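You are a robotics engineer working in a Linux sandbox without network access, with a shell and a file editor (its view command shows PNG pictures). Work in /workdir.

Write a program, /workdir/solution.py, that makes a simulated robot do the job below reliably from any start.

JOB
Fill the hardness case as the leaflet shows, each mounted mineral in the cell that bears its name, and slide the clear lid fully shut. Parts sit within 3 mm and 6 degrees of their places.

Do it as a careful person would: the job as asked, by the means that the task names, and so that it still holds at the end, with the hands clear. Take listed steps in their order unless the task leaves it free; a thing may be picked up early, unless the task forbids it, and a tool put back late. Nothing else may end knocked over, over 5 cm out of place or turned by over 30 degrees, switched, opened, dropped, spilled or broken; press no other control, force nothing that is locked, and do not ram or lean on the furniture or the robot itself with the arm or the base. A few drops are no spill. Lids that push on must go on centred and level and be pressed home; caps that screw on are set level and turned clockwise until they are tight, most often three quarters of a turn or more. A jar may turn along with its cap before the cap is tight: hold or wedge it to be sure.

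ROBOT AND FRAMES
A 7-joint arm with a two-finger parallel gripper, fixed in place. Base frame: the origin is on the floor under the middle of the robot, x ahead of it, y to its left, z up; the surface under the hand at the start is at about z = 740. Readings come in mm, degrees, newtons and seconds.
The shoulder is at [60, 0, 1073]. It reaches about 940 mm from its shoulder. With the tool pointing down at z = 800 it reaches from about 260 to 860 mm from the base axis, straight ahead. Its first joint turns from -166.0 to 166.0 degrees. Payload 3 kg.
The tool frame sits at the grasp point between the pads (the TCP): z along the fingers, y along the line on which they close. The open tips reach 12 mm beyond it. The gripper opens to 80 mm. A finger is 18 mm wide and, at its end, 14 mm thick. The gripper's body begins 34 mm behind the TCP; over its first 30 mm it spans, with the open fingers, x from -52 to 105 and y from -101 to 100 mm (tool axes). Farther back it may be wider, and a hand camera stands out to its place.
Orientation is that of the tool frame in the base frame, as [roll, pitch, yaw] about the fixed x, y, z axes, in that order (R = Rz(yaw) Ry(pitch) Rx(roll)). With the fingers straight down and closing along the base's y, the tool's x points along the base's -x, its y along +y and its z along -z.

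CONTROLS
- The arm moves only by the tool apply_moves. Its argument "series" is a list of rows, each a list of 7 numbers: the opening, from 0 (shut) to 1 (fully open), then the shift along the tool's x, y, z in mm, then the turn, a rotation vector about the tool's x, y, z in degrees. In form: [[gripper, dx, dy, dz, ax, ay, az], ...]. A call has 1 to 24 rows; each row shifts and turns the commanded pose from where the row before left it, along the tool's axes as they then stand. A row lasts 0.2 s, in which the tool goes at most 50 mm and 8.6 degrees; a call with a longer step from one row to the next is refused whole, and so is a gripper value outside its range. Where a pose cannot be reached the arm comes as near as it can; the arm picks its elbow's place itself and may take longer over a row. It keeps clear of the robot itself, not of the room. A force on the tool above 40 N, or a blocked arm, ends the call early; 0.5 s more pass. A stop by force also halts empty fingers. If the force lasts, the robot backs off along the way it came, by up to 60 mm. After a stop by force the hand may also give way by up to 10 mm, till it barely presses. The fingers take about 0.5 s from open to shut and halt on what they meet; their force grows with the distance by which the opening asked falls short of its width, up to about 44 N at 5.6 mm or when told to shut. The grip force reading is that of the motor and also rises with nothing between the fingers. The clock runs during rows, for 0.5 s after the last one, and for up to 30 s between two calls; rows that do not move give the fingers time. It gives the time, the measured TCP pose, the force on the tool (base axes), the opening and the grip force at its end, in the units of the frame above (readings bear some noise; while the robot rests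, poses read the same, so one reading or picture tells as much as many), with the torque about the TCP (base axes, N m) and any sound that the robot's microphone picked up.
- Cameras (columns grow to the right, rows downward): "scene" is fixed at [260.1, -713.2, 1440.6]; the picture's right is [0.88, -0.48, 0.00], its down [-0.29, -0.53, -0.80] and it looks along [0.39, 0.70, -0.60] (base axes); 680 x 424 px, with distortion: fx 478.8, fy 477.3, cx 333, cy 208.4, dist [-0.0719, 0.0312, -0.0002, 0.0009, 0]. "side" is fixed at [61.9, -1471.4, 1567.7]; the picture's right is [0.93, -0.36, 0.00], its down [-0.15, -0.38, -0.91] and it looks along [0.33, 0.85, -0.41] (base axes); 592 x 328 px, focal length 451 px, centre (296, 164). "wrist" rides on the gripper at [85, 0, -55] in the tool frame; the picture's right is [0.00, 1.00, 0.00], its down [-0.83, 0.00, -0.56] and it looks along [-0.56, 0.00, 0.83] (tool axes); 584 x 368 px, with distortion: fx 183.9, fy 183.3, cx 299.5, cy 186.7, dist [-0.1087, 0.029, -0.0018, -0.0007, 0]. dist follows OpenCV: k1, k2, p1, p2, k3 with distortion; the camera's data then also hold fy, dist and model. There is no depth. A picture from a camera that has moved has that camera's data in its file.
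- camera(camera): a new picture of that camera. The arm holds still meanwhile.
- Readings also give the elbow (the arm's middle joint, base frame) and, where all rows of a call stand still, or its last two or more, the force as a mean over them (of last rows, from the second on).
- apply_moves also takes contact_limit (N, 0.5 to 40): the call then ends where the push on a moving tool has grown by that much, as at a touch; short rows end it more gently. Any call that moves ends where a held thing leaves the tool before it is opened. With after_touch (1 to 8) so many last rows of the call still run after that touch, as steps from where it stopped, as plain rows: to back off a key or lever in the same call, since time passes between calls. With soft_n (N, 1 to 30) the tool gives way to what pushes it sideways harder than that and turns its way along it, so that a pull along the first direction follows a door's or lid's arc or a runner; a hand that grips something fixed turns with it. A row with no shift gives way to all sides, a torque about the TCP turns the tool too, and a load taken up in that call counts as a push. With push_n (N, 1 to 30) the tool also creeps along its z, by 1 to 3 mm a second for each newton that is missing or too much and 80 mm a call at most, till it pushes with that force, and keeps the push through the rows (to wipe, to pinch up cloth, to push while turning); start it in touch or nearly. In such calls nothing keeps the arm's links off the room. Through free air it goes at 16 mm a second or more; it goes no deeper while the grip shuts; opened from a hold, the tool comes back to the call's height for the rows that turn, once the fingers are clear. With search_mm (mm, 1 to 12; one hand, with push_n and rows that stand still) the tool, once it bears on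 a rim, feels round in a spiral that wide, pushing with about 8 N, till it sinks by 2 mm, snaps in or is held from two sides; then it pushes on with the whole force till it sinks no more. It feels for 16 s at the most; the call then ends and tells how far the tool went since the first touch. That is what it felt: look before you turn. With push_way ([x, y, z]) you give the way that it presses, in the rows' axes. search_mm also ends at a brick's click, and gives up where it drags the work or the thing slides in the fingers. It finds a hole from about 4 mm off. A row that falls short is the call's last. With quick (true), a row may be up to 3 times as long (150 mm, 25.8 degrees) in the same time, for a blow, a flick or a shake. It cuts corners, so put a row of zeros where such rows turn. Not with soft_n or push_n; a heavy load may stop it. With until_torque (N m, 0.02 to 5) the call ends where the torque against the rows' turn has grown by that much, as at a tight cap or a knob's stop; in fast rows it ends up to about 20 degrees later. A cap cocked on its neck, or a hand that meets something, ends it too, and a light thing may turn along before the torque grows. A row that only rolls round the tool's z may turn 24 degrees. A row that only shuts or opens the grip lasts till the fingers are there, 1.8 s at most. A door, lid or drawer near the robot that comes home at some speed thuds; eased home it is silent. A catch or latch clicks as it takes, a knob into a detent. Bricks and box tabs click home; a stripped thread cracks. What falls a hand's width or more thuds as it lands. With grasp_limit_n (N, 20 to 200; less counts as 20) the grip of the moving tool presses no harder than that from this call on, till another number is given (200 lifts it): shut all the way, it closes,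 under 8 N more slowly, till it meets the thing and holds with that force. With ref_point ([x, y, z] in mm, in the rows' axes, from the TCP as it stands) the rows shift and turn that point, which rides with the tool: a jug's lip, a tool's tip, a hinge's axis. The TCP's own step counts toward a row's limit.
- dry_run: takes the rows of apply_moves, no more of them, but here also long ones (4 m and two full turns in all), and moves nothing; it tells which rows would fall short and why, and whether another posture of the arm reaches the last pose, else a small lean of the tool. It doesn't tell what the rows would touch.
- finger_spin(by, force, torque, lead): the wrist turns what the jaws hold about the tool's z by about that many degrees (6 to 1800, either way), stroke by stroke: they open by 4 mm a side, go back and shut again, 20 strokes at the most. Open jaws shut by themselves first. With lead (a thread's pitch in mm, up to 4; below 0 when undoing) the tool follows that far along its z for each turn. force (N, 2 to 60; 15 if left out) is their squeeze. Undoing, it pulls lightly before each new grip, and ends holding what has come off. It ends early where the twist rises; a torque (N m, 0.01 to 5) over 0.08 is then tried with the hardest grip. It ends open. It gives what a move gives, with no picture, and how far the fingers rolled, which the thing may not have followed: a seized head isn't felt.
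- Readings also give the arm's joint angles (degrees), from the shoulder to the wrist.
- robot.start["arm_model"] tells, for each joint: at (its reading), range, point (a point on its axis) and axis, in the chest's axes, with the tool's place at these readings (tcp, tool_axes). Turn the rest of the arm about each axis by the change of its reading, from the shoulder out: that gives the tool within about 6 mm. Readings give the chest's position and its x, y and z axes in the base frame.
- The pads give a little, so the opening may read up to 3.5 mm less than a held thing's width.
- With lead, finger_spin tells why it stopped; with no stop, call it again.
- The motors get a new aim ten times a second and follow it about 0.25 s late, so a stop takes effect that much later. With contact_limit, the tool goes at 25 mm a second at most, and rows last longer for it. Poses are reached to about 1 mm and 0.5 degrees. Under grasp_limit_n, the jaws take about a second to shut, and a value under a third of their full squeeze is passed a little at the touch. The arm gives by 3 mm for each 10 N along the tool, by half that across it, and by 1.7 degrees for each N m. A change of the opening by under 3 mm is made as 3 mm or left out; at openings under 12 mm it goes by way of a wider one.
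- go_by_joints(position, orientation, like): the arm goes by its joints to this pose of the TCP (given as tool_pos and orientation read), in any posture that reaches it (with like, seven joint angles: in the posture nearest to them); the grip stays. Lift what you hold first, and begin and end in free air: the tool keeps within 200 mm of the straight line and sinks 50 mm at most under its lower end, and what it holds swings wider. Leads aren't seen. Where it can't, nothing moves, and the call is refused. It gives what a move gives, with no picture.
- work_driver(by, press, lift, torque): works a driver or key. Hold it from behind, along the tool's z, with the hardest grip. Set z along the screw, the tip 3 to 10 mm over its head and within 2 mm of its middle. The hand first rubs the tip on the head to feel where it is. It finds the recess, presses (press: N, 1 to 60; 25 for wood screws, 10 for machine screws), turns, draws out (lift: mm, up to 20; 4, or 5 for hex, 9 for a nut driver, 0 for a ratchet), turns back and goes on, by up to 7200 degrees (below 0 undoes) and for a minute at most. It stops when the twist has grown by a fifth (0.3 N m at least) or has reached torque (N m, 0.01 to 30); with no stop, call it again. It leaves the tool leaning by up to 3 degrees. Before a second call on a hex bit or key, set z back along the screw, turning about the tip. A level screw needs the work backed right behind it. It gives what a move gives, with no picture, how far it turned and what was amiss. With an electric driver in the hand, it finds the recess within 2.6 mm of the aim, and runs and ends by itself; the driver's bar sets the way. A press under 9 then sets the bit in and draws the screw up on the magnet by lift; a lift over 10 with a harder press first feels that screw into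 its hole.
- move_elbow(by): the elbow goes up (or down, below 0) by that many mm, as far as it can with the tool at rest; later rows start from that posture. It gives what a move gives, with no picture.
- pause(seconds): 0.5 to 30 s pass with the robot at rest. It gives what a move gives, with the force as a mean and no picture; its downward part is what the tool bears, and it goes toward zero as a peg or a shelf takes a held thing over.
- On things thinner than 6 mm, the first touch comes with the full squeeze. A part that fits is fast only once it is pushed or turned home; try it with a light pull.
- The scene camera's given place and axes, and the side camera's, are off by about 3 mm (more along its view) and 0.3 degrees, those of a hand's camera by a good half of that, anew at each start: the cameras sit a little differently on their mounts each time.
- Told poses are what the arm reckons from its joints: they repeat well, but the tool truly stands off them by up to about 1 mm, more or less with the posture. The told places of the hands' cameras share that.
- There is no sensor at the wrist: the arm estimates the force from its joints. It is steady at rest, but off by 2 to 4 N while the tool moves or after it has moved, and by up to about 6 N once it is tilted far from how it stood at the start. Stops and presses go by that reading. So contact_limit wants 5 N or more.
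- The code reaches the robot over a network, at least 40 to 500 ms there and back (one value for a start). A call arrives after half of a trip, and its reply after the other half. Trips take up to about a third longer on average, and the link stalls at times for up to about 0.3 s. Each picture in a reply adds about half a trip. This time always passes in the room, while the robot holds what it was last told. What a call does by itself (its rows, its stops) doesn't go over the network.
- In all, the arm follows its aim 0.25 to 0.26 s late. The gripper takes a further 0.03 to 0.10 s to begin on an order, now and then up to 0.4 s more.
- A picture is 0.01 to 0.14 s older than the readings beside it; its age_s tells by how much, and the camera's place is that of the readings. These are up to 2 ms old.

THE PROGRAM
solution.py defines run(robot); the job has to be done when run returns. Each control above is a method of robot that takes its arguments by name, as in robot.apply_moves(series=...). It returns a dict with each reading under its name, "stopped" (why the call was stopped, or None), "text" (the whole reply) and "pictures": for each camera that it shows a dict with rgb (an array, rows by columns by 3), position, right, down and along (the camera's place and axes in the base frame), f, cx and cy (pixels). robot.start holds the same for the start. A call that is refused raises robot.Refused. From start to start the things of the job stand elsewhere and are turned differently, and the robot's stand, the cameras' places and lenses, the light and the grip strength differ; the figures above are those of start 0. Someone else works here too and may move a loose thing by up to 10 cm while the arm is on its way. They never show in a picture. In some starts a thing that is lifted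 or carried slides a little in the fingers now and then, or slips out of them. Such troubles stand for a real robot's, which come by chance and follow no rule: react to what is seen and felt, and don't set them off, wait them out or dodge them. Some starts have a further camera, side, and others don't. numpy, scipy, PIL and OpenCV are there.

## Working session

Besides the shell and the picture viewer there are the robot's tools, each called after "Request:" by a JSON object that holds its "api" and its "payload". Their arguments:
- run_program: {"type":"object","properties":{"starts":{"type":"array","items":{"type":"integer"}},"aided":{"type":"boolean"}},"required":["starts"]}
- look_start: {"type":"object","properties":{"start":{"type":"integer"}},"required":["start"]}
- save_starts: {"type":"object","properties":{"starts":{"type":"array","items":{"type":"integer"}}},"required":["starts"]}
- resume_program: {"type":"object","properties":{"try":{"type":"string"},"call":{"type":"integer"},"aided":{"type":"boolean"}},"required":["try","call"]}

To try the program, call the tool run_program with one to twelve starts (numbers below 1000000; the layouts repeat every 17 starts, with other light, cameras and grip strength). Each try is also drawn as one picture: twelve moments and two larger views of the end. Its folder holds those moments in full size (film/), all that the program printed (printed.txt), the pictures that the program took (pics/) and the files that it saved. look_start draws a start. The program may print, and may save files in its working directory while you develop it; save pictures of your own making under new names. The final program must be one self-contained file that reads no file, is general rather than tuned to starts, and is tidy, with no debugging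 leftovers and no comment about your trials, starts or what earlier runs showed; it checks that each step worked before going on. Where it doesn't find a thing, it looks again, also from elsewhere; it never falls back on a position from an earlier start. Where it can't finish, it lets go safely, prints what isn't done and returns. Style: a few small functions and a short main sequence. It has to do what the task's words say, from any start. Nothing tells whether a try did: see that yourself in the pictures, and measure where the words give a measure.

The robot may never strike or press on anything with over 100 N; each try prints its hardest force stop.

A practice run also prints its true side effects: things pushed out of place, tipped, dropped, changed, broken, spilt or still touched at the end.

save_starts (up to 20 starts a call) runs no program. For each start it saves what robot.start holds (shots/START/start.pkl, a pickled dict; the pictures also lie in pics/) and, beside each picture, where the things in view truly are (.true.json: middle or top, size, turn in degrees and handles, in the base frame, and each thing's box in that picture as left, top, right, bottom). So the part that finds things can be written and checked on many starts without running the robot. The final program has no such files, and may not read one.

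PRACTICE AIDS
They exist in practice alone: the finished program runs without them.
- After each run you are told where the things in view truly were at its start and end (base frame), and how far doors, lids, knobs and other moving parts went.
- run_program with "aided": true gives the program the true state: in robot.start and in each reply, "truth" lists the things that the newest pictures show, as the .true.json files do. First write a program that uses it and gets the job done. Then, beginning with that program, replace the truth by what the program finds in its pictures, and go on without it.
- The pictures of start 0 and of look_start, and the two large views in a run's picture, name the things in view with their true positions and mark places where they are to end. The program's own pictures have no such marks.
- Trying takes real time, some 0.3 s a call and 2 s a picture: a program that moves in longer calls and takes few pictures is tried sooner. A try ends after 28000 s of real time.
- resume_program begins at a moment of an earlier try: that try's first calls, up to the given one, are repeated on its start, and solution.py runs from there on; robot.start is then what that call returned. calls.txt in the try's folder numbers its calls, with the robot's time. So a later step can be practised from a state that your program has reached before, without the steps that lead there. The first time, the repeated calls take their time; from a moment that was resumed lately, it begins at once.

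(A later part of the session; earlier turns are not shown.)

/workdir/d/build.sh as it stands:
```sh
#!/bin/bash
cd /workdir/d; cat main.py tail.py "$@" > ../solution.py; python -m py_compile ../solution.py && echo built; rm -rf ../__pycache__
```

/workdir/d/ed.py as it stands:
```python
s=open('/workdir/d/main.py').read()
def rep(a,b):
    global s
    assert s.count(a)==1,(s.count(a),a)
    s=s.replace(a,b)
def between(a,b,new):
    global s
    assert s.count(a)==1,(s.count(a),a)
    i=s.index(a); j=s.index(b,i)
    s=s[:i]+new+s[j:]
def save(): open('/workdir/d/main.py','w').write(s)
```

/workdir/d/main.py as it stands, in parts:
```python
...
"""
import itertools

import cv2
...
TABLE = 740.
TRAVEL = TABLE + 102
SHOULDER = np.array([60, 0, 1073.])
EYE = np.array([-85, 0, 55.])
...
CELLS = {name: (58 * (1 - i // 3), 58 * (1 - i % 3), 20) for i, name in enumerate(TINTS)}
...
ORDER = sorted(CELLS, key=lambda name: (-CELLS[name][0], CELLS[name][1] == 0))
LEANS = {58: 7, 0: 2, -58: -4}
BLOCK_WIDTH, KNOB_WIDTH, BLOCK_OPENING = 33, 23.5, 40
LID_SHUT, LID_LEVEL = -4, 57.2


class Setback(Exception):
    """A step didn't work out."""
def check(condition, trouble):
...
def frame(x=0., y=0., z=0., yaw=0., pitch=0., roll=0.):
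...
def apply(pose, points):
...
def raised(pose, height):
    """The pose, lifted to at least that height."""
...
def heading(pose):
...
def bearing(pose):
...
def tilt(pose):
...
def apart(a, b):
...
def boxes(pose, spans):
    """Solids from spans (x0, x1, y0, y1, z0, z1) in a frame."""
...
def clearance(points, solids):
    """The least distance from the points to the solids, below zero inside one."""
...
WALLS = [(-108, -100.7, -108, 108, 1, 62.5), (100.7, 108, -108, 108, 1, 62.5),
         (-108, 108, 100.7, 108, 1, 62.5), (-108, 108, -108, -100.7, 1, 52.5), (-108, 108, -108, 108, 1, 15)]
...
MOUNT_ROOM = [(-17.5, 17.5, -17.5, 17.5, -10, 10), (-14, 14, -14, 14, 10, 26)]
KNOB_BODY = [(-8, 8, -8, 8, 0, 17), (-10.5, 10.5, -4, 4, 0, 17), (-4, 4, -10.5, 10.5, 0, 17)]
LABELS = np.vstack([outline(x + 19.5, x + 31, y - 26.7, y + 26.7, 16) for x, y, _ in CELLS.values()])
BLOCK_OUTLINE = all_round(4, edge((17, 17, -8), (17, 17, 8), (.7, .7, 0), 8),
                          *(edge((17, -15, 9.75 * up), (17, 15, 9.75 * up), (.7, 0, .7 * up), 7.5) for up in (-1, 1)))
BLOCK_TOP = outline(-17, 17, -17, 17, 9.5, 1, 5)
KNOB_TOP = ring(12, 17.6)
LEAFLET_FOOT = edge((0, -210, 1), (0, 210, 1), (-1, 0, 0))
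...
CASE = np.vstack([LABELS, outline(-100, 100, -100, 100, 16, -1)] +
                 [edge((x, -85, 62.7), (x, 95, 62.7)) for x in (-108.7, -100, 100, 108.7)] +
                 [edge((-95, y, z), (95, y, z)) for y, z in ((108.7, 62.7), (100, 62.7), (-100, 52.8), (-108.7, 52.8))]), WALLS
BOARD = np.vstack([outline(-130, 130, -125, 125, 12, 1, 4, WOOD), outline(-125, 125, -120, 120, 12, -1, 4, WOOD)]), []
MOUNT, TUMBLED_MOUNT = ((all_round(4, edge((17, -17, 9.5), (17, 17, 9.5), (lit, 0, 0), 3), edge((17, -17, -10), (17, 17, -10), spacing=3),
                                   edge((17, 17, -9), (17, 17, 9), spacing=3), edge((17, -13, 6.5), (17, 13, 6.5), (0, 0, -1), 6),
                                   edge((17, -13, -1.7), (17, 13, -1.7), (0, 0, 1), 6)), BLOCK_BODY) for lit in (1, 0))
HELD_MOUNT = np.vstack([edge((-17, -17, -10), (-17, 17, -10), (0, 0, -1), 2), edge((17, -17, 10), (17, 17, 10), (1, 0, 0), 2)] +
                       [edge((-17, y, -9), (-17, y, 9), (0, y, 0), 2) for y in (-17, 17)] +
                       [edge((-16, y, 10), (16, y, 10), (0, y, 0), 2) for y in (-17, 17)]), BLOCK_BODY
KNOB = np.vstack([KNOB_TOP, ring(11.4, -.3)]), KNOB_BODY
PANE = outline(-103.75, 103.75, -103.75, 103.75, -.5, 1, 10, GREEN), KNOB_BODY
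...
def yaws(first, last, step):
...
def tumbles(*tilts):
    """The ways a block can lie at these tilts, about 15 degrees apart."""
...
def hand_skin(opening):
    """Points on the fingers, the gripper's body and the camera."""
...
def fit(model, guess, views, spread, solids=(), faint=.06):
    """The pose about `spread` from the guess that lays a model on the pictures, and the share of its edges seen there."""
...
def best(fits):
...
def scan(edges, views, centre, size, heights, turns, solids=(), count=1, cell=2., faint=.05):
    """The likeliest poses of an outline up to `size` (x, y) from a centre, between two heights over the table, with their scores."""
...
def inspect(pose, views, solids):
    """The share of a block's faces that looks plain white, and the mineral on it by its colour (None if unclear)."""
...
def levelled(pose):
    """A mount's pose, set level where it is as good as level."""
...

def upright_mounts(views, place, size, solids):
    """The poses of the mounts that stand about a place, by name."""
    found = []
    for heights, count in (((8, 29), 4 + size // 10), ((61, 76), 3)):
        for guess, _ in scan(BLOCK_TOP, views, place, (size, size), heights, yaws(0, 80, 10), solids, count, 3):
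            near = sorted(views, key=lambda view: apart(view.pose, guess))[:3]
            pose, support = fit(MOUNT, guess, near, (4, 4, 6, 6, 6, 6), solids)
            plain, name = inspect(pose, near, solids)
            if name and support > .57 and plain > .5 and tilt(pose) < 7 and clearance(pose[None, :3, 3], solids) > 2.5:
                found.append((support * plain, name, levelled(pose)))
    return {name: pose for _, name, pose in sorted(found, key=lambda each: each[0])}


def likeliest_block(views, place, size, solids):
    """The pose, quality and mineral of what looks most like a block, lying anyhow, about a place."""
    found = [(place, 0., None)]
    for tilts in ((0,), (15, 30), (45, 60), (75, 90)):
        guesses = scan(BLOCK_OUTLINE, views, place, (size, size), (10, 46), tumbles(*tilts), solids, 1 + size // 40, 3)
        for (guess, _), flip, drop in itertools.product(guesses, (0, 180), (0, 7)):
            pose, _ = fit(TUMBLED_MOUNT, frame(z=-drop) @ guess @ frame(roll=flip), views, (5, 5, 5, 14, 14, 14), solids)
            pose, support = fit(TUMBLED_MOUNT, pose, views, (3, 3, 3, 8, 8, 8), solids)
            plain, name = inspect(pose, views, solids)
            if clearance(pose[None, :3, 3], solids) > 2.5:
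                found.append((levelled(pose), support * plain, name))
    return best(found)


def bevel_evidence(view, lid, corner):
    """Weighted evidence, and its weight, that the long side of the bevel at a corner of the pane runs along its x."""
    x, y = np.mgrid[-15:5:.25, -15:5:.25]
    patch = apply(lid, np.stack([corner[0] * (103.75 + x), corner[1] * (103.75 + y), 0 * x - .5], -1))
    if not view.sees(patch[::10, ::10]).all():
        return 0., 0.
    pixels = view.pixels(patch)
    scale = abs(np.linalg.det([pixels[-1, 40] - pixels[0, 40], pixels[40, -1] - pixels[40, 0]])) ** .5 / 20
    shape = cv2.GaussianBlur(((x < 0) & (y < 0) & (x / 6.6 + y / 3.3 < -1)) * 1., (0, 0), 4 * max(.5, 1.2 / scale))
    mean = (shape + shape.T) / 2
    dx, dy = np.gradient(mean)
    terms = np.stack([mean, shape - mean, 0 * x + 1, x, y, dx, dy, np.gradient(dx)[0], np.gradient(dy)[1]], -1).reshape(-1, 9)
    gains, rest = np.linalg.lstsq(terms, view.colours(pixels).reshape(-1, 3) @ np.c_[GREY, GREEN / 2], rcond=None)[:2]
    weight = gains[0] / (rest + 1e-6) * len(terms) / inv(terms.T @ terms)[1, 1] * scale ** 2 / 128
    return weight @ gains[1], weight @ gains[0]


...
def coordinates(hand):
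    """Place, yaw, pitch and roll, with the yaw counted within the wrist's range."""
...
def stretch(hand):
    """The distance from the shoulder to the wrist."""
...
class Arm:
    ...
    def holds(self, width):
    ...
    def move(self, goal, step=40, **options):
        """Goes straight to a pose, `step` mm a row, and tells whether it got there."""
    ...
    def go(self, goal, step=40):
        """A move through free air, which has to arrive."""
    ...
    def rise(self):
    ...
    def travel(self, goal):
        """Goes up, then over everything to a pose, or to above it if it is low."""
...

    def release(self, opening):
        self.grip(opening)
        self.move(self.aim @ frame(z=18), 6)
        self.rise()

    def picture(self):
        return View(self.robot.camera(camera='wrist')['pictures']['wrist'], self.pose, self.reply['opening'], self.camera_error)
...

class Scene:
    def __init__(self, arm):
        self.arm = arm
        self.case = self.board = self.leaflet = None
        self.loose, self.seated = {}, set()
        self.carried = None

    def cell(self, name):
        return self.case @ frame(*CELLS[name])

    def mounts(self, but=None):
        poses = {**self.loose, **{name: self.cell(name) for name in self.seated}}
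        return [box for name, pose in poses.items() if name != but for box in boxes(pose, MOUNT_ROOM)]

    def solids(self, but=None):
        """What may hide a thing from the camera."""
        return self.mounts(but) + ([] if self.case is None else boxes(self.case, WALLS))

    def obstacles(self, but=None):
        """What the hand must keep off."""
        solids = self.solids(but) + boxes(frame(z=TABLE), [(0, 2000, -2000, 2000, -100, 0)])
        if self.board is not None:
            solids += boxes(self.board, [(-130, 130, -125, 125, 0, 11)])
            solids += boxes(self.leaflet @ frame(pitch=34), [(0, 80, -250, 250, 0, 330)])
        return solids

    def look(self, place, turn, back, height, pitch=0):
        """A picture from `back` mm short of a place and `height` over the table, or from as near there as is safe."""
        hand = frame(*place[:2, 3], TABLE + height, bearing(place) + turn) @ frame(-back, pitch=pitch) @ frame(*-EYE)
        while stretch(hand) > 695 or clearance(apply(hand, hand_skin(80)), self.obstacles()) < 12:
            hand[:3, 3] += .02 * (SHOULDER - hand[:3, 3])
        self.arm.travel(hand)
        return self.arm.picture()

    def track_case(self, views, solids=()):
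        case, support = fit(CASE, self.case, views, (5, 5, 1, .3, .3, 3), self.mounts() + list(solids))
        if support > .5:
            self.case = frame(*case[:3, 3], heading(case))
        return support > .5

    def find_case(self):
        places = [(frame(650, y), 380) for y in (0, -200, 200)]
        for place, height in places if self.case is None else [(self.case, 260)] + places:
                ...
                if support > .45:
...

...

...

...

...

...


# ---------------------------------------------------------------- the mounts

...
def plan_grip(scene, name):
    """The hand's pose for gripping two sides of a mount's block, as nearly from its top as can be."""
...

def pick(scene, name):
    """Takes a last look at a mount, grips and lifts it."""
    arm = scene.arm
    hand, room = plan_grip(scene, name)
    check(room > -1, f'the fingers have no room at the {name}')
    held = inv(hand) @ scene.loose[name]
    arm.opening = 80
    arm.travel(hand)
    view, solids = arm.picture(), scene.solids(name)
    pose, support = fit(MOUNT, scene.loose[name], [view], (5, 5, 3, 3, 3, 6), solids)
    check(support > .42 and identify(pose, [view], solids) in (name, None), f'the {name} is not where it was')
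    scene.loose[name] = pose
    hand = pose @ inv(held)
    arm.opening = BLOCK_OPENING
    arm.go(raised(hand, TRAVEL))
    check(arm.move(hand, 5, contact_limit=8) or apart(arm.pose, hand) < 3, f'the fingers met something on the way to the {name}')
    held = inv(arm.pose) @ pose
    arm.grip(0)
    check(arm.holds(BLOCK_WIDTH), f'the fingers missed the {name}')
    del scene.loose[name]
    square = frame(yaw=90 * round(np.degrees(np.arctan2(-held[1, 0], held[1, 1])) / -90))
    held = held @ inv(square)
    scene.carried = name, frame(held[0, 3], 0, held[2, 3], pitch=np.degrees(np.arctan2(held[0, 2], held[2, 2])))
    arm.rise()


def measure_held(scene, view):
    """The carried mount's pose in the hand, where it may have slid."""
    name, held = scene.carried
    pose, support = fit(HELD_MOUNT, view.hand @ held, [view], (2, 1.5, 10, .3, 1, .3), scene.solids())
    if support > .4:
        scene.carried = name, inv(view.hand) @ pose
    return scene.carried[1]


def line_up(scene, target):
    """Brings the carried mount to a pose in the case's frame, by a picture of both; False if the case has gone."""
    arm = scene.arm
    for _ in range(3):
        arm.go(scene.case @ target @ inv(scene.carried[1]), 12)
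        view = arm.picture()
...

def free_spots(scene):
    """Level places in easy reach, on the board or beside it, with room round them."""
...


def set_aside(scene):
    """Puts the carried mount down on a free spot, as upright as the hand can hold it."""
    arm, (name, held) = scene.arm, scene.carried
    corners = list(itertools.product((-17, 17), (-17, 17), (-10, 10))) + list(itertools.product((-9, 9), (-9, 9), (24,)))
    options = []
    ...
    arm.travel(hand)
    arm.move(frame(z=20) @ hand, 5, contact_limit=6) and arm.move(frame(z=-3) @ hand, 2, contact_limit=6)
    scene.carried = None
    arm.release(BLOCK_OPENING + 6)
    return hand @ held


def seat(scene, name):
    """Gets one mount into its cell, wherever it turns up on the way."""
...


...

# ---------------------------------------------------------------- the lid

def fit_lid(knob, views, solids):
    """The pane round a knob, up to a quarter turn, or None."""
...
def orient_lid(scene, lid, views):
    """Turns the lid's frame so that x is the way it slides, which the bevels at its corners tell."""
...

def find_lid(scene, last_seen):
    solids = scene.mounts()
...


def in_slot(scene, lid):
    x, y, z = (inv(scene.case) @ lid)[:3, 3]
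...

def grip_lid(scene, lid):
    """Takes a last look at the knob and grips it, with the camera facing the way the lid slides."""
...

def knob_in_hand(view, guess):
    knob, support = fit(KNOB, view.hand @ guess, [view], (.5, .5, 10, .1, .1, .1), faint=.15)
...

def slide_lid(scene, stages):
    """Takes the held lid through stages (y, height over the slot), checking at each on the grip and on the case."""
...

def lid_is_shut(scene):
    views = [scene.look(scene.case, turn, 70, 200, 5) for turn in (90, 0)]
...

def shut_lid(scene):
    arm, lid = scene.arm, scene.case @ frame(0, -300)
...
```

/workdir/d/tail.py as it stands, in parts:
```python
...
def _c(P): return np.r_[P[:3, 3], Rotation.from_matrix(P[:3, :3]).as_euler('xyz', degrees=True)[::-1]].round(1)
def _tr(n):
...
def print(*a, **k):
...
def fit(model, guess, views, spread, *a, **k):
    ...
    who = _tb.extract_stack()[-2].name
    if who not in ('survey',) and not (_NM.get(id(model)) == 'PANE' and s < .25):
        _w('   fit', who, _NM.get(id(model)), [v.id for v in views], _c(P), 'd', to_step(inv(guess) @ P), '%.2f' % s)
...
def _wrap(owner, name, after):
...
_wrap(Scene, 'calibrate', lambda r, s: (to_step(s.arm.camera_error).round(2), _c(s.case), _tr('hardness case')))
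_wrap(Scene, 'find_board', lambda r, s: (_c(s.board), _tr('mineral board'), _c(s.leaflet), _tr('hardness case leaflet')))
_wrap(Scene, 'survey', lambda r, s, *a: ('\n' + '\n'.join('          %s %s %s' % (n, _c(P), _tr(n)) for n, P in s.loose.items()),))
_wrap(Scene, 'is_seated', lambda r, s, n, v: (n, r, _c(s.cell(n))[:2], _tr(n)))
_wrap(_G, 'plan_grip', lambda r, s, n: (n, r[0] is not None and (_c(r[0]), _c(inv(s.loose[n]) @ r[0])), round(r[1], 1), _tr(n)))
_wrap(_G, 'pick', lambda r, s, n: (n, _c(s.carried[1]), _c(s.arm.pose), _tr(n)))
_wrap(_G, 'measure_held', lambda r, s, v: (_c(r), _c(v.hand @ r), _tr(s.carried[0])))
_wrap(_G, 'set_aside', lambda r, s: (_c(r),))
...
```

View /workdir/pics/f1.png

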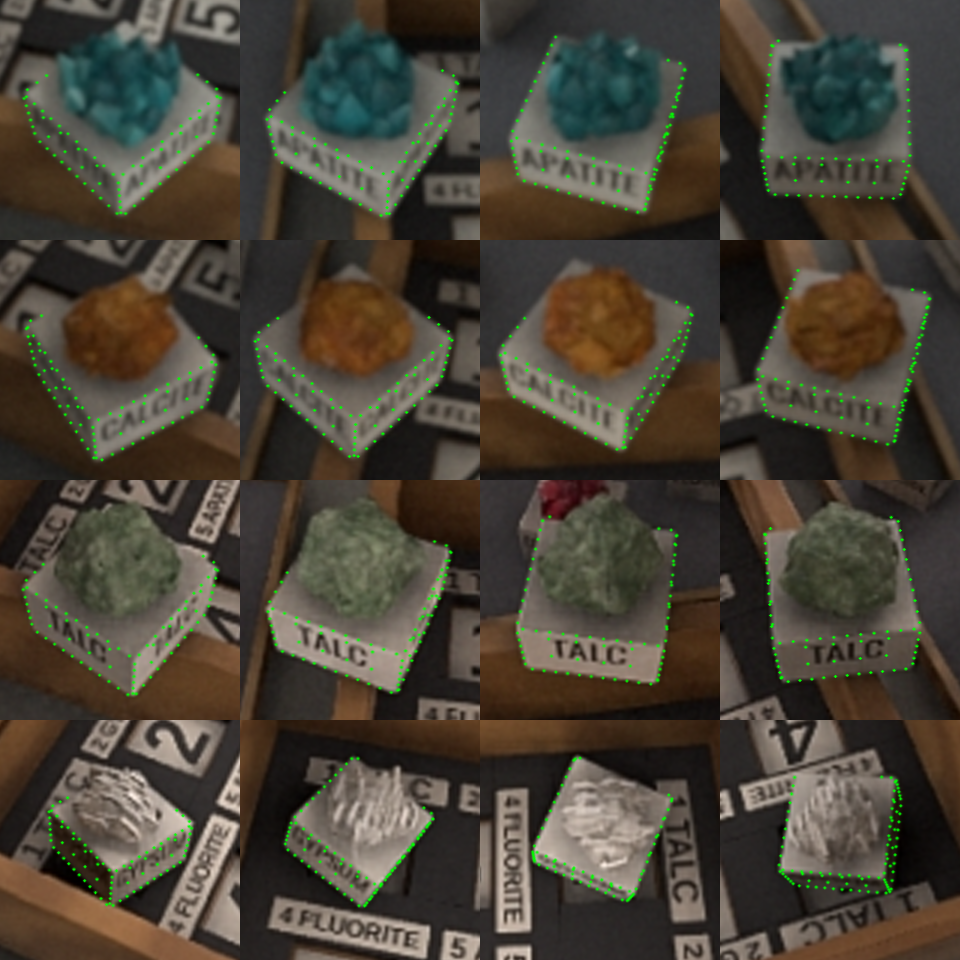

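```bash
cd /workdir/d && export OMP_NUM_THREADS=1 OPENBLAS_NUM_THREADS=1 && python - <<'E'
from ed import *
between("def upright_mounts(","def bevel_evidence(",'''def upright_mounts(views, place, size, solids):
    """The poses of the mounts that stand about a place, or up on a wall of the case, by name."""
    found = []
    for edges, heights in itertools.product((BLOCK_TOP, BLOCK_OUTLINE), ((8, 29), (61, 76))):
        for guess, _ in scan(edges, views, place, (size, size), heights, yaws(0, 80, 10), solids, 1 + size // 12, 3):
            near = sorted(views, key=lambda view: apart(view.pose, guess))[:3]
            pose, support = fit(MOUNT, guess, near, (4, 4, 6, 6, 6, 6), solids)
            plain, name = inspect(pose, near, solids)
            if name and support > .59 and plain > .5 and clearance(pose[None, :3, 3], solids) > 2.5:
                found.append((support * plain, name, levelled(pose)))
    return {name: pose for _, name, pose in sorted(found, key=lambda each: each[0])}


def likely_blocks(views, place, size, solids):
    """Pose and quality of up to three things about a place that look like a block, lying anyhow; the best come first."""
    found, chosen = [], []
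    for tilts in ((0,), (15, 30), (45, 60), (75, 90)):
        guesses = scan(BLOCK_OUTLINE, views, place, (size, size), (10, 46), tumbles(*tilts), solids, 1 + size // 40, 3)
        for (guess, _), flip, drop in itertools.product(guesses, (0, 180), (0, 7)):
            pose, _ = fit(TUMBLED_MOUNT, frame(z=-drop) @ guess @ frame(roll=flip), views, (5, 5, 5, 14, 14, 14), solids)
            pose, support = fit(TUMBLED_MOUNT, pose, views, (3, 3, 3, 8, 8, 8), solids)
            found.append((levelled(pose), support * inspect(pose, views, solids)[0]))
    for pose, quality in sorted(found, key=lambda each: -each[1]):
        if quality > .22 and clearance(pose[None, :3, 3], solids) > 2.5 and all(apart(pose, other) > 25 for other, _ in chosen):
            chosen.append((pose, quality))
    return chosen[:3]


''')
between("class Scene:","# ---------------------------------------------------------------- the mounts",'''class Scene:
    def __init__(self, arm):
        self.arm, self.chance = arm, np.random.default_rng(0)
        self.case = self.board = self.leaflet = None
        self.loose, self.seated = {}, set()
        self.carried = self.held = None

    def cell(self, name):
        return self.case @ frame(*CELLS[name])

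    def mounts(self, but=None):
        poses = {**self.loose, **{name: self.cell(name) for name in self.seated}}
        return [box for name, pose in poses.items() if name != but for box in boxes(pose, MOUNT_ROOM)]

    def furniture(self):
        solids = [] if self.case is None else boxes(self.case, WALLS)
        return solids + ([] if self.leaflet is None else boxes(self.leaflet @ frame(pitch=34), [(0, 80, -250, 250, 0, 330)]))

    def solids(self, but=None):
        """What may hide a thing from the camera."""
        return self.mounts(but) + self.furniture()

    def obstacles(self, but=None):
        """What the hand must keep off."""
        solids = self.solids(but) + boxes(frame(z=TABLE), [(0, 2000, -2000, 2000, -100, 0)])
        return solids + ([] if self.board is None else boxes(self.board, [(-130, 130, -125, 125, 0, 11)]))

    def look(self, place, turn, back, height, pitch=0):
        """A picture from `back` mm short of a place and `height` over the table, never twice from quite the same spot."""
        turn += bearing(place) + self.chance.uniform(-5, 5)
        hand = frame(*place[:2, 3], TABLE + height, turn) @ frame(-back, pitch=pitch) @ frame(*-EYE)
        skin = np.vstack([hand_skin(80)] + ([apply(self.held, PANE[0][:, 0])] if self.carried == 'lid' else []))
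        while stretch(hand) > 695 or clearance(apply(hand, skin), self.obstacles()) < 12:
            hand[:3, 3] += .02 * (SHOULDER - hand[:3, 3])
        self.arm.travel(hand)
        return self.arm.picture()

    def look_round(self, place, height):
        return [self.look(place, turn, .45 * height, height, 12) for turn in (-75, 0, 75, 150)]

    def track_case(self, views, solids=()):
        case, support = fit(CASE, self.case, views, (5, 5, 1, .3, .3, 3), self.mounts() + list(solids))
        if support > .5:
            self.case = frame(*case[:3, 3], heading(case))
        return support > .5

    def find_case(self):
        """Looks for the case where it was last seen, then along the table."""
        places = [(frame(650, y), 380) for y in (0, -200, 200)]
        for place, height in places if self.case is None else [(self.case, 260)] + places:
            view = self.look(place, 0, 120, height, 15)
            guesses = scan(LABELS, [view], place, (260, 320), (0, 0), yaws(-45, 45, 3), count=5)
            case, support = best(fit(CASE, guess, [view], (5, 5, 3, 1, 1, 3)) for guess, _ in guesses)
            if support > .4:
                self.case = case
                if self.track_case([self.look(case, 0, 60, 185, 10)]):
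                    return
        raise Setback('the case is not in sight')

    def calibrate(self):
        """Works out how the camera sits on its mount, from views of the case."""
        for _ in range(4):
            self.find_case()
            views = [self.look(self.case, turn, back, 175, pitch) for turn, back, pitch in ((-70, 75, 0), (0, 75, 0), (0, 40, 20), (70, 75, 0))]
            cases, supports = zip(*(fit(CASE, self.case, [view], (6, 6, 4, 1, 1, 3)) for view in views))
            error, case, miss = calibrate(views, cases)
            if min(supports) > .5 and miss < 1.5:
                self.arm.camera_error, self.case = error, case
                return
        raise Setback('the views of the case disagree')

    def find_leaflet(self):
        views = [self.look(self.case @ frame(70), turn, 110, 270, 12) for turn in (-75, 75)]
        self.leaflet = scan(LEAFLET_FOOT, views, self.case @ frame(220), (100, 180), (0, 0), yaws(-12, 12, 1.5), self.solids(), cell=3)[0][0]

    def find_board(self):
        for x, y in ((30, 250), (-60, 320), (30, -250)):
            beside, solids = self.case @ frame(x, y), self.solids()
            views = [self.look(beside, turn, 130, 280, 15) for turn in (60, 0)]
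            guess, _ = scan(BOARD[0], views, beside, (200, 200), (0, 0), yaws(-30, 30, 2), solids)[0]
            board, support = fit(BOARD, guess, views, (3, 3, .1, .1, .1, 2), solids)
            if support > .35:
                self.board = board
                return
        raise Setback('the board is not in sight')

    def round_the_board(self):
        return [self.board @ frame(x, y) for x, y in ((-100, 110), (80, 110), (-100, -60), (70, -60))]

    def survey(self, place, size, height):
        """Looks all round a place, notes the loose mounts that stand there and returns the views."""
        views = self.look_round(place, height)
        found = upright_mounts(views, place, size, self.furniture())
        self.loose.update({name: pose for name, pose in found.items() if name not in self.seated})
        return views

    def find_mounts(self):
        self.survey(self.board @ frame(-10, 40), 240, 230)
        for place in self.round_the_board():
            if len(self.loose) < len(CELLS):
                self.survey(place, 150, 190)

    def find_mount(self, name, last_seen):
        """Looks for a mount, standing or tumbled, where it was last seen and then farther afield."""
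        suspects = []
        for place in [last_seen, self.case, *self.round_the_board(), self.case @ frame(-200), self.case @ frame(0, -220)]:
            views = self.survey(place, 150, 190)
            for guess, _ in [] if name in self.loose else likely_blocks(views, place, 150, self.solids()):
                suspects += likely_blocks(self.survey(guess, 30, 165), guess, 30, self.solids())
                if name in self.loose or suspects and best(suspects)[1] > .45:
                    break
            if name in self.loose or suspects and best(suspects)[1] > .45:
                break
        check(name in self.loose or suspects, f'the {name} is not in sight')
        if name not in self.loose:
            self.loose[name] = best(suspects)[0]

    def is_seated(self, name, views):
        """Whether the views show the mount level on the floor of its cell."""
        pose, support = fit(MOUNT, self.cell(name), views, (3, 3, 5, 10, 10, 4), self.solids(name))
        off = inv(self.cell(name)) @ pose
        lies_well = (abs(off[:3, 3]) < 2).all() and tilt(off) < 6.5 and abs(heading(off)) < 4
        return support > .4 and lies_well and inspect(pose, views, self.solids(name))[1] in (name, None)


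''')
between("def pick(scene, name):","def free_spots(scene):",'''def pick(scene, name):
    """Takes a last look at a mount, grips and lifts it."""
    arm, pose = scene.arm, scene.loose[name]
    hand, room = plan_grip(scene, name)
    check(room > -1, f'the fingers have no room at the {name}')
    grip = inv(pose) @ hand
    arm.opening = 80
    arm.travel(hand)
    view, solids = arm.picture(), scene.solids(name)
    model, spread = (MOUNT, (5, 5, 1, .2, .2, 6)) if tilt(pose) < 1 else (TUMBLED_MOUNT, (3, 3, 3, 3, 3, 3))
    pose, support = fit(model, pose, [view], spread, solids)
    check(support > .45 and (tilt(pose) > 30 or inspect(pose, [view], solids)[1] in (name, None)), f'the {name} is not where it was')
    hand, arm.opening = pose @ grip, BLOCK_OPENING
    arm.go(raised(hand, TRAVEL))
    check(arm.move(hand, 5, contact_limit=8) or apart(arm.pose, hand) < 3, f'the fingers met something on the way to the {name}')
    held = max((inv(arm.pose) @ pose @ turn for turn in yaws(0, 270, 90)), key=lambda held: held[1, 1])
    arm.grip(0)
    check(arm.holds(BLOCK_WIDTH), f'the fingers missed the {name}')
    del scene.loose[name]
    scene.carried, scene.held = name, frame(held[0, 3], 0, held[2, 3], pitch=np.degrees(np.arctan2(held[0, 2], held[2, 2])))
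    arm.rise()


def measure_held(scene, view):
    """Measures the carried mount's pose in the hand, where it may have slid."""
    check(scene.arm.holds(BLOCK_WIDTH), f'the {scene.carried} slipped out')
    pose, support = fit(HELD_MOUNT, view.hand @ scene.held, [view], (2, 1.5, 10, .3, 1, .3), scene.solids())
    if support > .4:
        scene.held = inv(view.hand) @ pose


def line_up(scene, target):
    """Brings the carried mount to a pose in the case's frame, by a picture of both; False if the case has gone."""
    arm = scene.arm
    for _ in range(3):
        arm.go(scene.case @ target @ inv(scene.held), 12)
        view = arm.picture()
        measure_held(scene, view)
        if not scene.track_case([view], boxes(view.hand @ scene.held, MOUNT_ROOM)):
            return False
        if apart(view.hand @ scene.held, scene.case @ target) < 2.5:
            return True
    return False


def place(scene):
    """Tips the carried mount into its cell, low edge first, and lets go once it has sunk to the floor."""
    arm, name = scene.arm, scene.carried
    x, y, z = CELLS[name]
    lean = LEANS[y]
    dip = 17 * abs(np.sin(np.radians(lean)))
    for dx, dy in ((0, 0), (0, 0), (.9, 0), (-.9, 0), (0, .9), (0, -.9), (.9, .9), (-.9, -.9), (.9, -.9), (-.9, .9)):
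        def target(height, aside=0.):
            return frame(x + dx, y + dy + aside * lean, z + dip + height, roll=lean)

        if arm.aim[2, 3] > TRAVEL - 5:
            arm.travel(scene.case @ target(0) @ inv(scene.held))
        if not (line_up(scene, target(TRAVEL - TABLE - 12 - z)) and line_up(scene, target(32))):
            scene.find_case()
            continue
        for height, aside in ((14, .08), (8, .08), (6 - dip, .08), (5.5 - dip, -.2), (-.5, -.17)):
            arm.aim = arm.pose
            if not arm.move(scene.case @ target(height, aside) @ inv(scene.held), 6 if height > 10 else 2, contact_limit=6) and aside > 0:
                break
        check(arm.holds(BLOCK_WIDTH), f'the {name} slipped out')
        if (inv(scene.case) @ arm.pose @ scene.held)[2, 3] < z + dip + 1.5:
            scene.let_go(BLOCK_OPENING - 1)
            return
        arm.go(frame(z=12) @ arm.aim, 6)
    raise Setback(f'the {name} does not go into its cell')


''')
rep("    arm, (name, held) = scene.arm, scene.carried\n","    arm, name, held = scene.arm, scene.carried, scene.held\n")
rep("""    arm.move(frame(z=20) @ hand, 5, contact_limit=6) and arm.move(frame(z=-3) @ hand, 2, contact_limit=6)
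    scene.carried = None
    arm.release(BLOCK_OPENING + 6)
""","""    if arm.move(frame(z=20) @ hand, 5, contact_limit=6):
        arm.move(frame(z=-3) @ hand, 2, contact_limit=6)
    scene.let_go(BLOCK_OPENING + 6)
""")
rep("""    def release(self, opening):
        self.grip(opening)
        self.move(self.aim @ frame(z=18), 6)
        self.rise()

""","")
rep("""    def cell(self, name):""","""    def let_go(self, opening):
        self.carried = None
        self.arm.grip(opening)
        self.arm.move(self.arm.aim @ frame(z=18), 6)
        self.arm.rise()

    def cell(self, name):""")
between("def seat(scene, name):","# ---------------------------------------------------------------- the lid",'''def put_in_cell(scene, name):
    """One try at seating a mount; one that can only be gripped aslant is set down more upright instead."""
    if scene.carried:
        scene.last_seen[name] = set_aside(scene)
    if name not in scene.loose:
        scene.find_mount(name, scene.last_seen.get(name, scene.board))
    scene.last_seen[name] = scene.loose[name]
    pick(scene, name)
    if tilt(scene.held) < 4:
        place(scene)
        scene.last_seen[name] = scene.cell(name)
        views = [scene.look(scene.cell(name), turn, 70, 160) for turn in (0, 70)]
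        check(scene.track_case(views) and scene.is_seated(name, views), f'the {name} is not seen to sit in its cell')
        scene.seated.add(name)


def seat(scene, name):
    """Gets one mount into its cell, wherever it turns up on the way."""
    for _ in range(10):
        try:
            put_in_cell(scene, name)
        except Setback as trouble:
            print(f'Trying again: {trouble}')
            scene.loose.pop(name, None)
            if scene.carried:
                scene.last_seen[name] = scene.arm.pose
            if not scene.arm.holds(BLOCK_WIDTH):
                scene.let_go(BLOCK_OPENING)
            scene.find_case()
        if name in scene.seated:
            return
    raise Setback(f'the {name} could not be seated')


def fill_case(scene):
    """Seats the mounts in order, and goes over them again until a look at the whole case finds them all in place."""
    for _ in range(3):
        for name in ORDER:
            if name not in scene.seated:
                seat(scene, name)
        scene.find_case()
        views = [scene.look(scene.case, turn, 60, 180, 10) for turn in (-60, 0, 90)]
        if scene.track_case(views):
            scene.seated = {name for name in ORDER if scene.is_seated(name, views)}
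            if len(scene.seated) == len(ORDER):
                return
    raise Setback('not all the mounts stay in their cells')


''')
rep("self.loose, self.seated = {}, set()","self.loose, self.last_seen, self.seated = {}, {}, set()")
between("def find_lid(scene, last_seen):","def in_slot(",'''def find_lid(scene):
    """Looks for the lid's knob where it was last seen, then round the case."""
    solids = scene.mounts()
    places = [scene.case @ frame(x, y) for x, y in ((-30, -320), (-80, -420), (0, -120), (0, 300))]
    for place in [scene.last_seen['lid']] * ('lid' in scene.last_seen) + places:
        view = scene.look(place, 0, 110, 290, 15)
        for knob, score in scan(KNOB_TOP, [view], place, (200, 200), (4, 70), [frame()], solids, 2, faint=.15):
            if score > .3:
                views = [scene.look(knob, turn, 85, 205, 5) for turn in (-60, 0, 60)]
                lid = fit_lid(scan(KNOB_TOP, views, knob, (70, 70), (4, 74), [frame()], solids, faint=.15)[0][0], views, solids)
                if lid is not None:
                    return lid, views
    raise Setback('the lid is not in sight')


''')
between("def grip_lid(scene, lid):","def knob_in_hand(",'''def take_lid(scene):
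    """Finds the lid, takes a last look at its knob and grips it, with the camera facing the way the lid slides."""
    arm = scene.arm
    lid, views = find_lid(scene)
    scene.last_seen['lid'] = lid
    if in_slot(scene, lid):
        lid = frame(*lid[:3, 3], heading(scene.case) + 90)
    else:
        lid = orient_lid(scene, lid, views)
    hand = min((lid @ frame(z=KNOB_GRIP, yaw=turn) for turn in (0, 180)), key=lambda hand: abs(coordinates(hand)[3] - 80))
    arm.opening = 60
    arm.travel(raised(hand, hand[2, 3] + 50))
    knob, support = fit(KNOB, hand @ frame(z=-KNOB_GRIP), [arm.picture()], (4, 4, .3, .1, .1, .1), faint=.15)
    check(support > .45, 'the lid is not where it was')
    hand, arm.opening = knob @ frame(z=KNOB_GRIP), 44
    check(arm.move(hand, 5, contact_limit=8) or apart(arm.pose, hand) < 2, 'the fingers met something on the way to the knob')
    held = inv(arm.pose) @ knob
    arm.grip(0)
    check(arm.holds(KNOB_WIDTH), 'the fingers missed the knob')
    scene.carried, scene.held = 'lid', frame(held[0, 3], 0, held[2, 3])


''')
between("def slide_lid(scene, stages):","def lid_is_shut(",'''def slide_lid(scene):
    """Takes the held lid through the stages of its way into the slot, checking at each on the grip and on the case."""
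    arm, gripped = scene.arm, scene.held
    seen, lid = knob_in_hand(arm.picture(), gripped), arm.pose @ gripped
    start = (inv(scene.case) @ lid)[1, 3] if in_slot(scene, lid) else -np.inf
    for y, height in [stage for stage in LID_STAGES if stage[0] > start]:
        target = frame(0, y, LID_LEVEL + height, 90)
        for _ in range(3):
            hand = scene.case @ target @ inv(scene.held)
            if height > 20:
                arm.travel(hand)
            else:
                check(arm.move(hand, 5, contact_limit=14) or y > LID_SHUT, arm.reply['stopped'] or 'the slot is out of reach')
            check(arm.holds(KNOB_WIDTH), 'the lid slipped out')
            view = arm.picture()
            scene.held = frame(z=knob_in_hand(view, seen)[2, 3] - seen[2, 3]) @ gripped
            check(scene.track_case([view], boxes(view.hand @ scene.held, KNOB_BODY)), 'the case has moved')
            off = (inv(scene.case @ target) @ view.hand @ scene.held)[:3, 3]
            if (abs(off) < (5, 2, 1.5 if height < 20 else 20)).all():
                break


''')
i=s.index("def shut_lid(scene):")
import ed
ed.s=ed.s[:ed.s.index("def shut_lid(scene):")]+'''def free_hand(scene):
    """After a setback, draws a lid that is barely in the slot out again; lets go of one that is well in, or lost."""
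    arm = scene.arm
    depth = (inv(scene.case) @ arm.pose)[1, 3]
    if scene.carried:
        scene.last_seen['lid'] = arm.pose
    if not arm.holds(KNOB_WIDTH) or in_slot(scene, arm.pose @ scene.held) and depth > -150:
        scene.let_go(50)
    elif arm.pose[2, 3] < TRAVEL - 15:
        arm.move(arm.pose @ frame(min(0, -230 - depth)), 5, contact_limit=14)


def shut_lid(scene):
    for _ in range(6):
        try:
            if not scene.carried:
                take_lid(scene)
            slide_lid(scene)
            scene.let_go(50)
            scene.last_seen['lid'] = scene.case
            check(lid_is_shut(scene), 'the lid is not fully shut')
            return
        except Setback as trouble:
            print(f'Trying again: {trouble}')
            free_hand(scene)
            scene.find_case()
    raise Setback('the lid could not be shut')


def give_up(scene):
    """Lowers what the hand holds until it rests on something, and lets go."""
    arm = scene.arm
    if scene.carried:
        below = scene.last_seen[scene.carried]
        if arm.pose[2, 3] > TRAVEL - 15:
            arm.move(frame(*below[:2, 3], arm.pose[2, 3], heading(arm.pose)), 25)
        arm.move(frame(z=TABLE + 15 - arm.pose[2, 3]) @ arm.pose, 3, contact_limit=6)
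        scene.let_go(50)


def run(robot):
    scene = Scene(Arm(robot))
    try:
        scene.calibrate()
        scene.find_leaflet()
        scene.find_board()
        scene.find_mounts()
        fill_case(scene)
        shut_lid(scene)
        print('Done: all nine minerals sit in their cells and the lid is shut.')
    except (Setback, robot.Refused) as trouble:
        missing = ', '.join(name for name in CELLS if name not in scene.seated) or 'none'
        print(f'Not done: {trouble}. Minerals not in their cells: {missing}. The lid is not shut.')
        with contextlib.suppress(Setback, robot.Refused):
            give_up(scene)
'''
rep("import itertools\n","import contextlib\nimport itertools\n")
rep("LID_SHUT, LID_LEVEL = -4, 57.2\n","""LID_SHUT, LID_LEVEL, KNOB_GRIP = -4, 57.2, 14.5
# The lid's way in, as its y in the case's frame and its height over the slot; the last stage presses it home.
LID_STAGES = [(-245, 30), (-222, 2.4), (-199, 2.4), (-186, .8), (-165, .2), (-90, .2), (LID_SHUT + 3, .2)]
""")
save()
t=open('tail.py').read()
t=t.replace("_wrap(Scene, 'find_board', lambda r, s: (_c(s.board), _tr('mineral board'), _c(s.leaflet), _tr('hardness case leaflet')))","_wrap(Scene, 'find_board', lambda r, s: (_c(s.board), _tr('mineral board'), _c(s.leaflet), _tr('hardness case leaflet')))\n_wrap(_G, 'likely_blocks', lambda r, *a: [(_c(P), round(q, 2)) for P, q in r])")
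t=t.replace("(n, _c(s.carried[1]), _c(s.arm.pose), _tr(n))","(n, _c(s.held), _c(s.arm.pose), _tr(n))")
t=t.replace("(_c(r), _c(v.hand @ r), _tr(s.carried[0]))","(_c(s.held), _c(v.hand @ s.held), _tr(s.carried))")
t=t.replace("if who not in ('survey',)","if who not in ('upright_mounts', 'likely_blocks')")
open('tail.py','w').write(t)
E
python -c "import main" && ./build.sh && grep -n "carried\[" main.py
```

```text
built
```

```bash
cd /workdir/d && python - <<'E'
from ed import *
between("    def is_seated(self, name, views):","# ---------------------------------------------------------------- the mounts",'''    def in_cell(self, name, pose):
        """Whether a mount's pose is level on the floor of its cell."""
        off = inv(self.cell(name)) @ pose
        return (abs(off[:3, 3]) < 2).all() and tilt(off) < 6.5 and abs((heading(off) + 45) % 90 - 45) < 4

    def is_seated(self, name, views):
        pose, support = fit(MOUNT, self.cell(name), views, (3, 3, 5, 10, 10, 4), self.solids(name))
        return support > .4 and self.in_cell(name, pose) and inspect(pose, views, self.solids(name))[1] in (name, None)


''')
between("    scene.last_seen[name] = scene.loose[name]\n","def seat(scene, name):",'''    scene.last_seen[name] = scene.loose[name]
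    if scene.in_cell(name, scene.loose[name]):
        del scene.loose[name]
    else:
        pick(scene, name)
        if tilt(scene.held) > 4:
            return
        place(scene)
    scene.last_seen[name] = scene.cell(name)
    views = [scene.look(scene.cell(name), turn, 70, 160) for turn in (0, 70)]
    check(scene.track_case(views) and scene.is_seated(name, views), f'the {name} is not seen to sit in its cell')
    scene.seated.add(name)


''')
save()
E
./build.sh
```

```text
built
```

Request:
{"api": "run_program", "payload": {"starts": [0,2], "aided": true}}

```text
start 0: the program crashed; ended at 503 s after 288 calls; force stops 0; side effects: none; picture: runs/011_start0/film.png
truly, at the start (base frame, mm): hardness case middle [680.0, -22.0, 771.0], turned -91.0 degrees; mounted talc middle [680.0, 154.0, 768.0], turned -86.0 degrees; mounted gypsum middle [758.0, 306.0, 766.0], turned -97.0 degrees; mounted calcite middle [538.0, 377.0, 756.0], turned 171.0 degrees; mounted fluorite middle [779.0, 183.0, 766.0], turned -10.0 degrees; mounted apatite middle [674.0, 296.0, 767.0], turned -179.0 degrees; mounted orthoclase middle [586.0, 220.0, 766.0], turned 2.0 degrees; mounted quartz middle [615.0, 318.0, 766.0], turned -166.0 degrees; mounted topaz middle [669.0, 389.0, 759.0], turned 60.0 degrees; mounted corundum middle [670.0, 203.0, 766.0], turned 83.0 degrees; sliding lid middle [653.0, -316.0, 769.0], turned 9.0 degrees
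truly, at the end (base frame, mm): hardness case middle [680.0, -22.0, 771.0], turned -91.0 degrees; mounted talc middle [739.0, 35.0, 769.0], turned 179.0 degrees; mounted gypsum middle [738.0, -23.0, 767.0], turned 179.0 degrees; mounted calcite middle [736.0, -81.0, 766.0], turned 89.0 degrees; mounted fluorite middle [680.0, 35.0, 767.0], turned -91.0 degrees; mounted apatite middle [679.0, -22.0, 768.0], turned 179.0 degrees; mounted orthoclase middle [679.0, -79.0, 767.0], turned -91.0 degrees; mounted quartz middle [623.0, 36.0, 767.0], turned 89.0 degrees; mounted topaz middle [622.0, -22.0, 769.0], turned -1.0 degrees; mounted corundum middle [621.0, -78.0, 768.0], turned -1.0 degrees; sliding lid middle [653.0, -316.0, 769.0], turned 9.0 degrees; mineral board middle [680.0, 230.0, 746.0], turned -90.0 degrees; hardness case leaflet middle [955.0, -29.0, 873.0], turned -85.0 degrees; lid board middle [645.0, -287.0, 748.0], turned -89.0 degrees
Trying again: stopped in row 5: the held thing left the tool; the commanded pose is now the measured one
Trying again: stopped in row 7: the held thing left the tool; the commanded pose is now the measured one
Traceback (most recent call last):
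  File "solution.py", line 1045, in run
    try: _run(_Robot(robot))
         ~~~~^^^^^^^^^^^^^^^
  File "solution.py", line 968, in run
    shut_lid(scene)
    ~~~~~~~~^^^^^^^
  File "solution.py", line 936, in shut_lid
    take_lid(scene)
    ~~~~~~~~^^^^^^^
  File "solution.py", line 863, in take_lid
    lid, views = find_lid(scene)
                 ~~~~~~~~^^^^^^^
  File "solution.py", line 1020, in g
    r = f(*a, **k); _w(name, *after(r, *a, **k)); return r
  File "solution.py", line 844, in find_lid
    for place in [scene.last_seen['lid']] * ('lid' in scene.last_seen) + places:
                  ~~~~~~~~~~~~~~~^^^^^^^
KeyError: 'lid'

start 2: the program crashed; ended at 518 s after 309 calls; force stops 0; side effects: none; picture: runs/011_start2/film.png
truly, at the start (base frame, mm): hardness case middle [751.0, -28.0, 771.0], turned -88.0 degrees; mounted talc middle [730.0, 154.0, 768.0], turned -86.0 degrees; mounted gypsum middle [825.0, 304.0, 766.0], turned -97.0 degrees; mounted calcite middle [652.0, 230.0, 765.0], turned -88.0 degrees; mounted fluorite middle [726.0, 284.0, 766.0], turned -63.0 degrees; mounted apatite middle [828.0, 380.0, 758.0], turned -122.0 degrees; mounted orthoclase middle [652.0, 154.0, 766.0], turned -84.0 degrees; mounted quartz middle [808.0, 184.0, 766.0], turned -108.0 degrees; mounted topaz middle [710.0, 226.0, 768.0], turned 6.0 degrees; mounted corundum middle [675.0, 385.0, 757.0], turned 93.0 degrees; sliding lid middle [713.0, -408.0, 767.0], turned 10.0 degrees
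truly, at the end (base frame, mm): hardness case middle [751.0, -28.0, 771.0], turned -88.0 degrees; mounted talc middle [806.0, 31.0, 769.0], turned -178.0 degrees; mounted gypsum middle [808.0, -27.0, 767.0], turned -178.0 degrees; mounted calcite middle [810.0, -84.0, 766.0], turned -88.0 degrees; mounted fluorite middle [748.0, 29.0, 767.0], turned -88.0 degrees; mounted apatite middle [751.0, -29.0, 768.0], turned -178.0 degrees; mounted orthoclase middle [752.0, -86.0, 767.0], turned -178.0 degrees; mounted quartz middle [691.0, 27.0, 767.0], turned -178.0 degrees; mounted topaz middle [692.0, -30.0, 769.0], turned -88.0 degrees; mounted corundum middle [694.0, -87.0, 768.0], turned 2.0 degrees; sliding lid middle [713.0, -408.0, 767.0], turned 10.0 degrees; mineral board middle [730.0, 230.0, 746.0], turned -90.0 degrees; hardness case leaflet middle [1031.0, -44.0, 873.0], turned -89.0 degrees; lid board middle [717.0, -312.0, 748.0], turned -103.0 degrees
Trying again: stopped in row 6: the held thing left the tool; the commanded pose is now the measured one
Traceback (most recent call last):
  File "solution.py", line 1045, in run
    try: _run(_Robot(robot))
         ~~~~^^^^^^^^^^^^^^^
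  File "solution.py", line 968, in run
    shut_lid(scene)
    ~~~~~~~~^^^^^^^
  File "solution.py", line 936, in shut_lid
    take_lid(scene)
    ~~~~~~~~^^^^^^^
  File "solution.py", line 863, in take_lid
    lid, views = find_lid(scene)
                 ~~~~~~~~^^^^^^^
  File "solution.py", line 1020, in g
    r = f(*a, **k); _w(name, *after(r, *a, **k)); return r
  File "solution.py", line 844, in find_lid
    for place in [scene.last_seen['lid']] * ('lid' in scene.last_seen) + places:
                  ~~~~~~~~~~~~~~~^^^^^^^
KeyError: 'lid'
```

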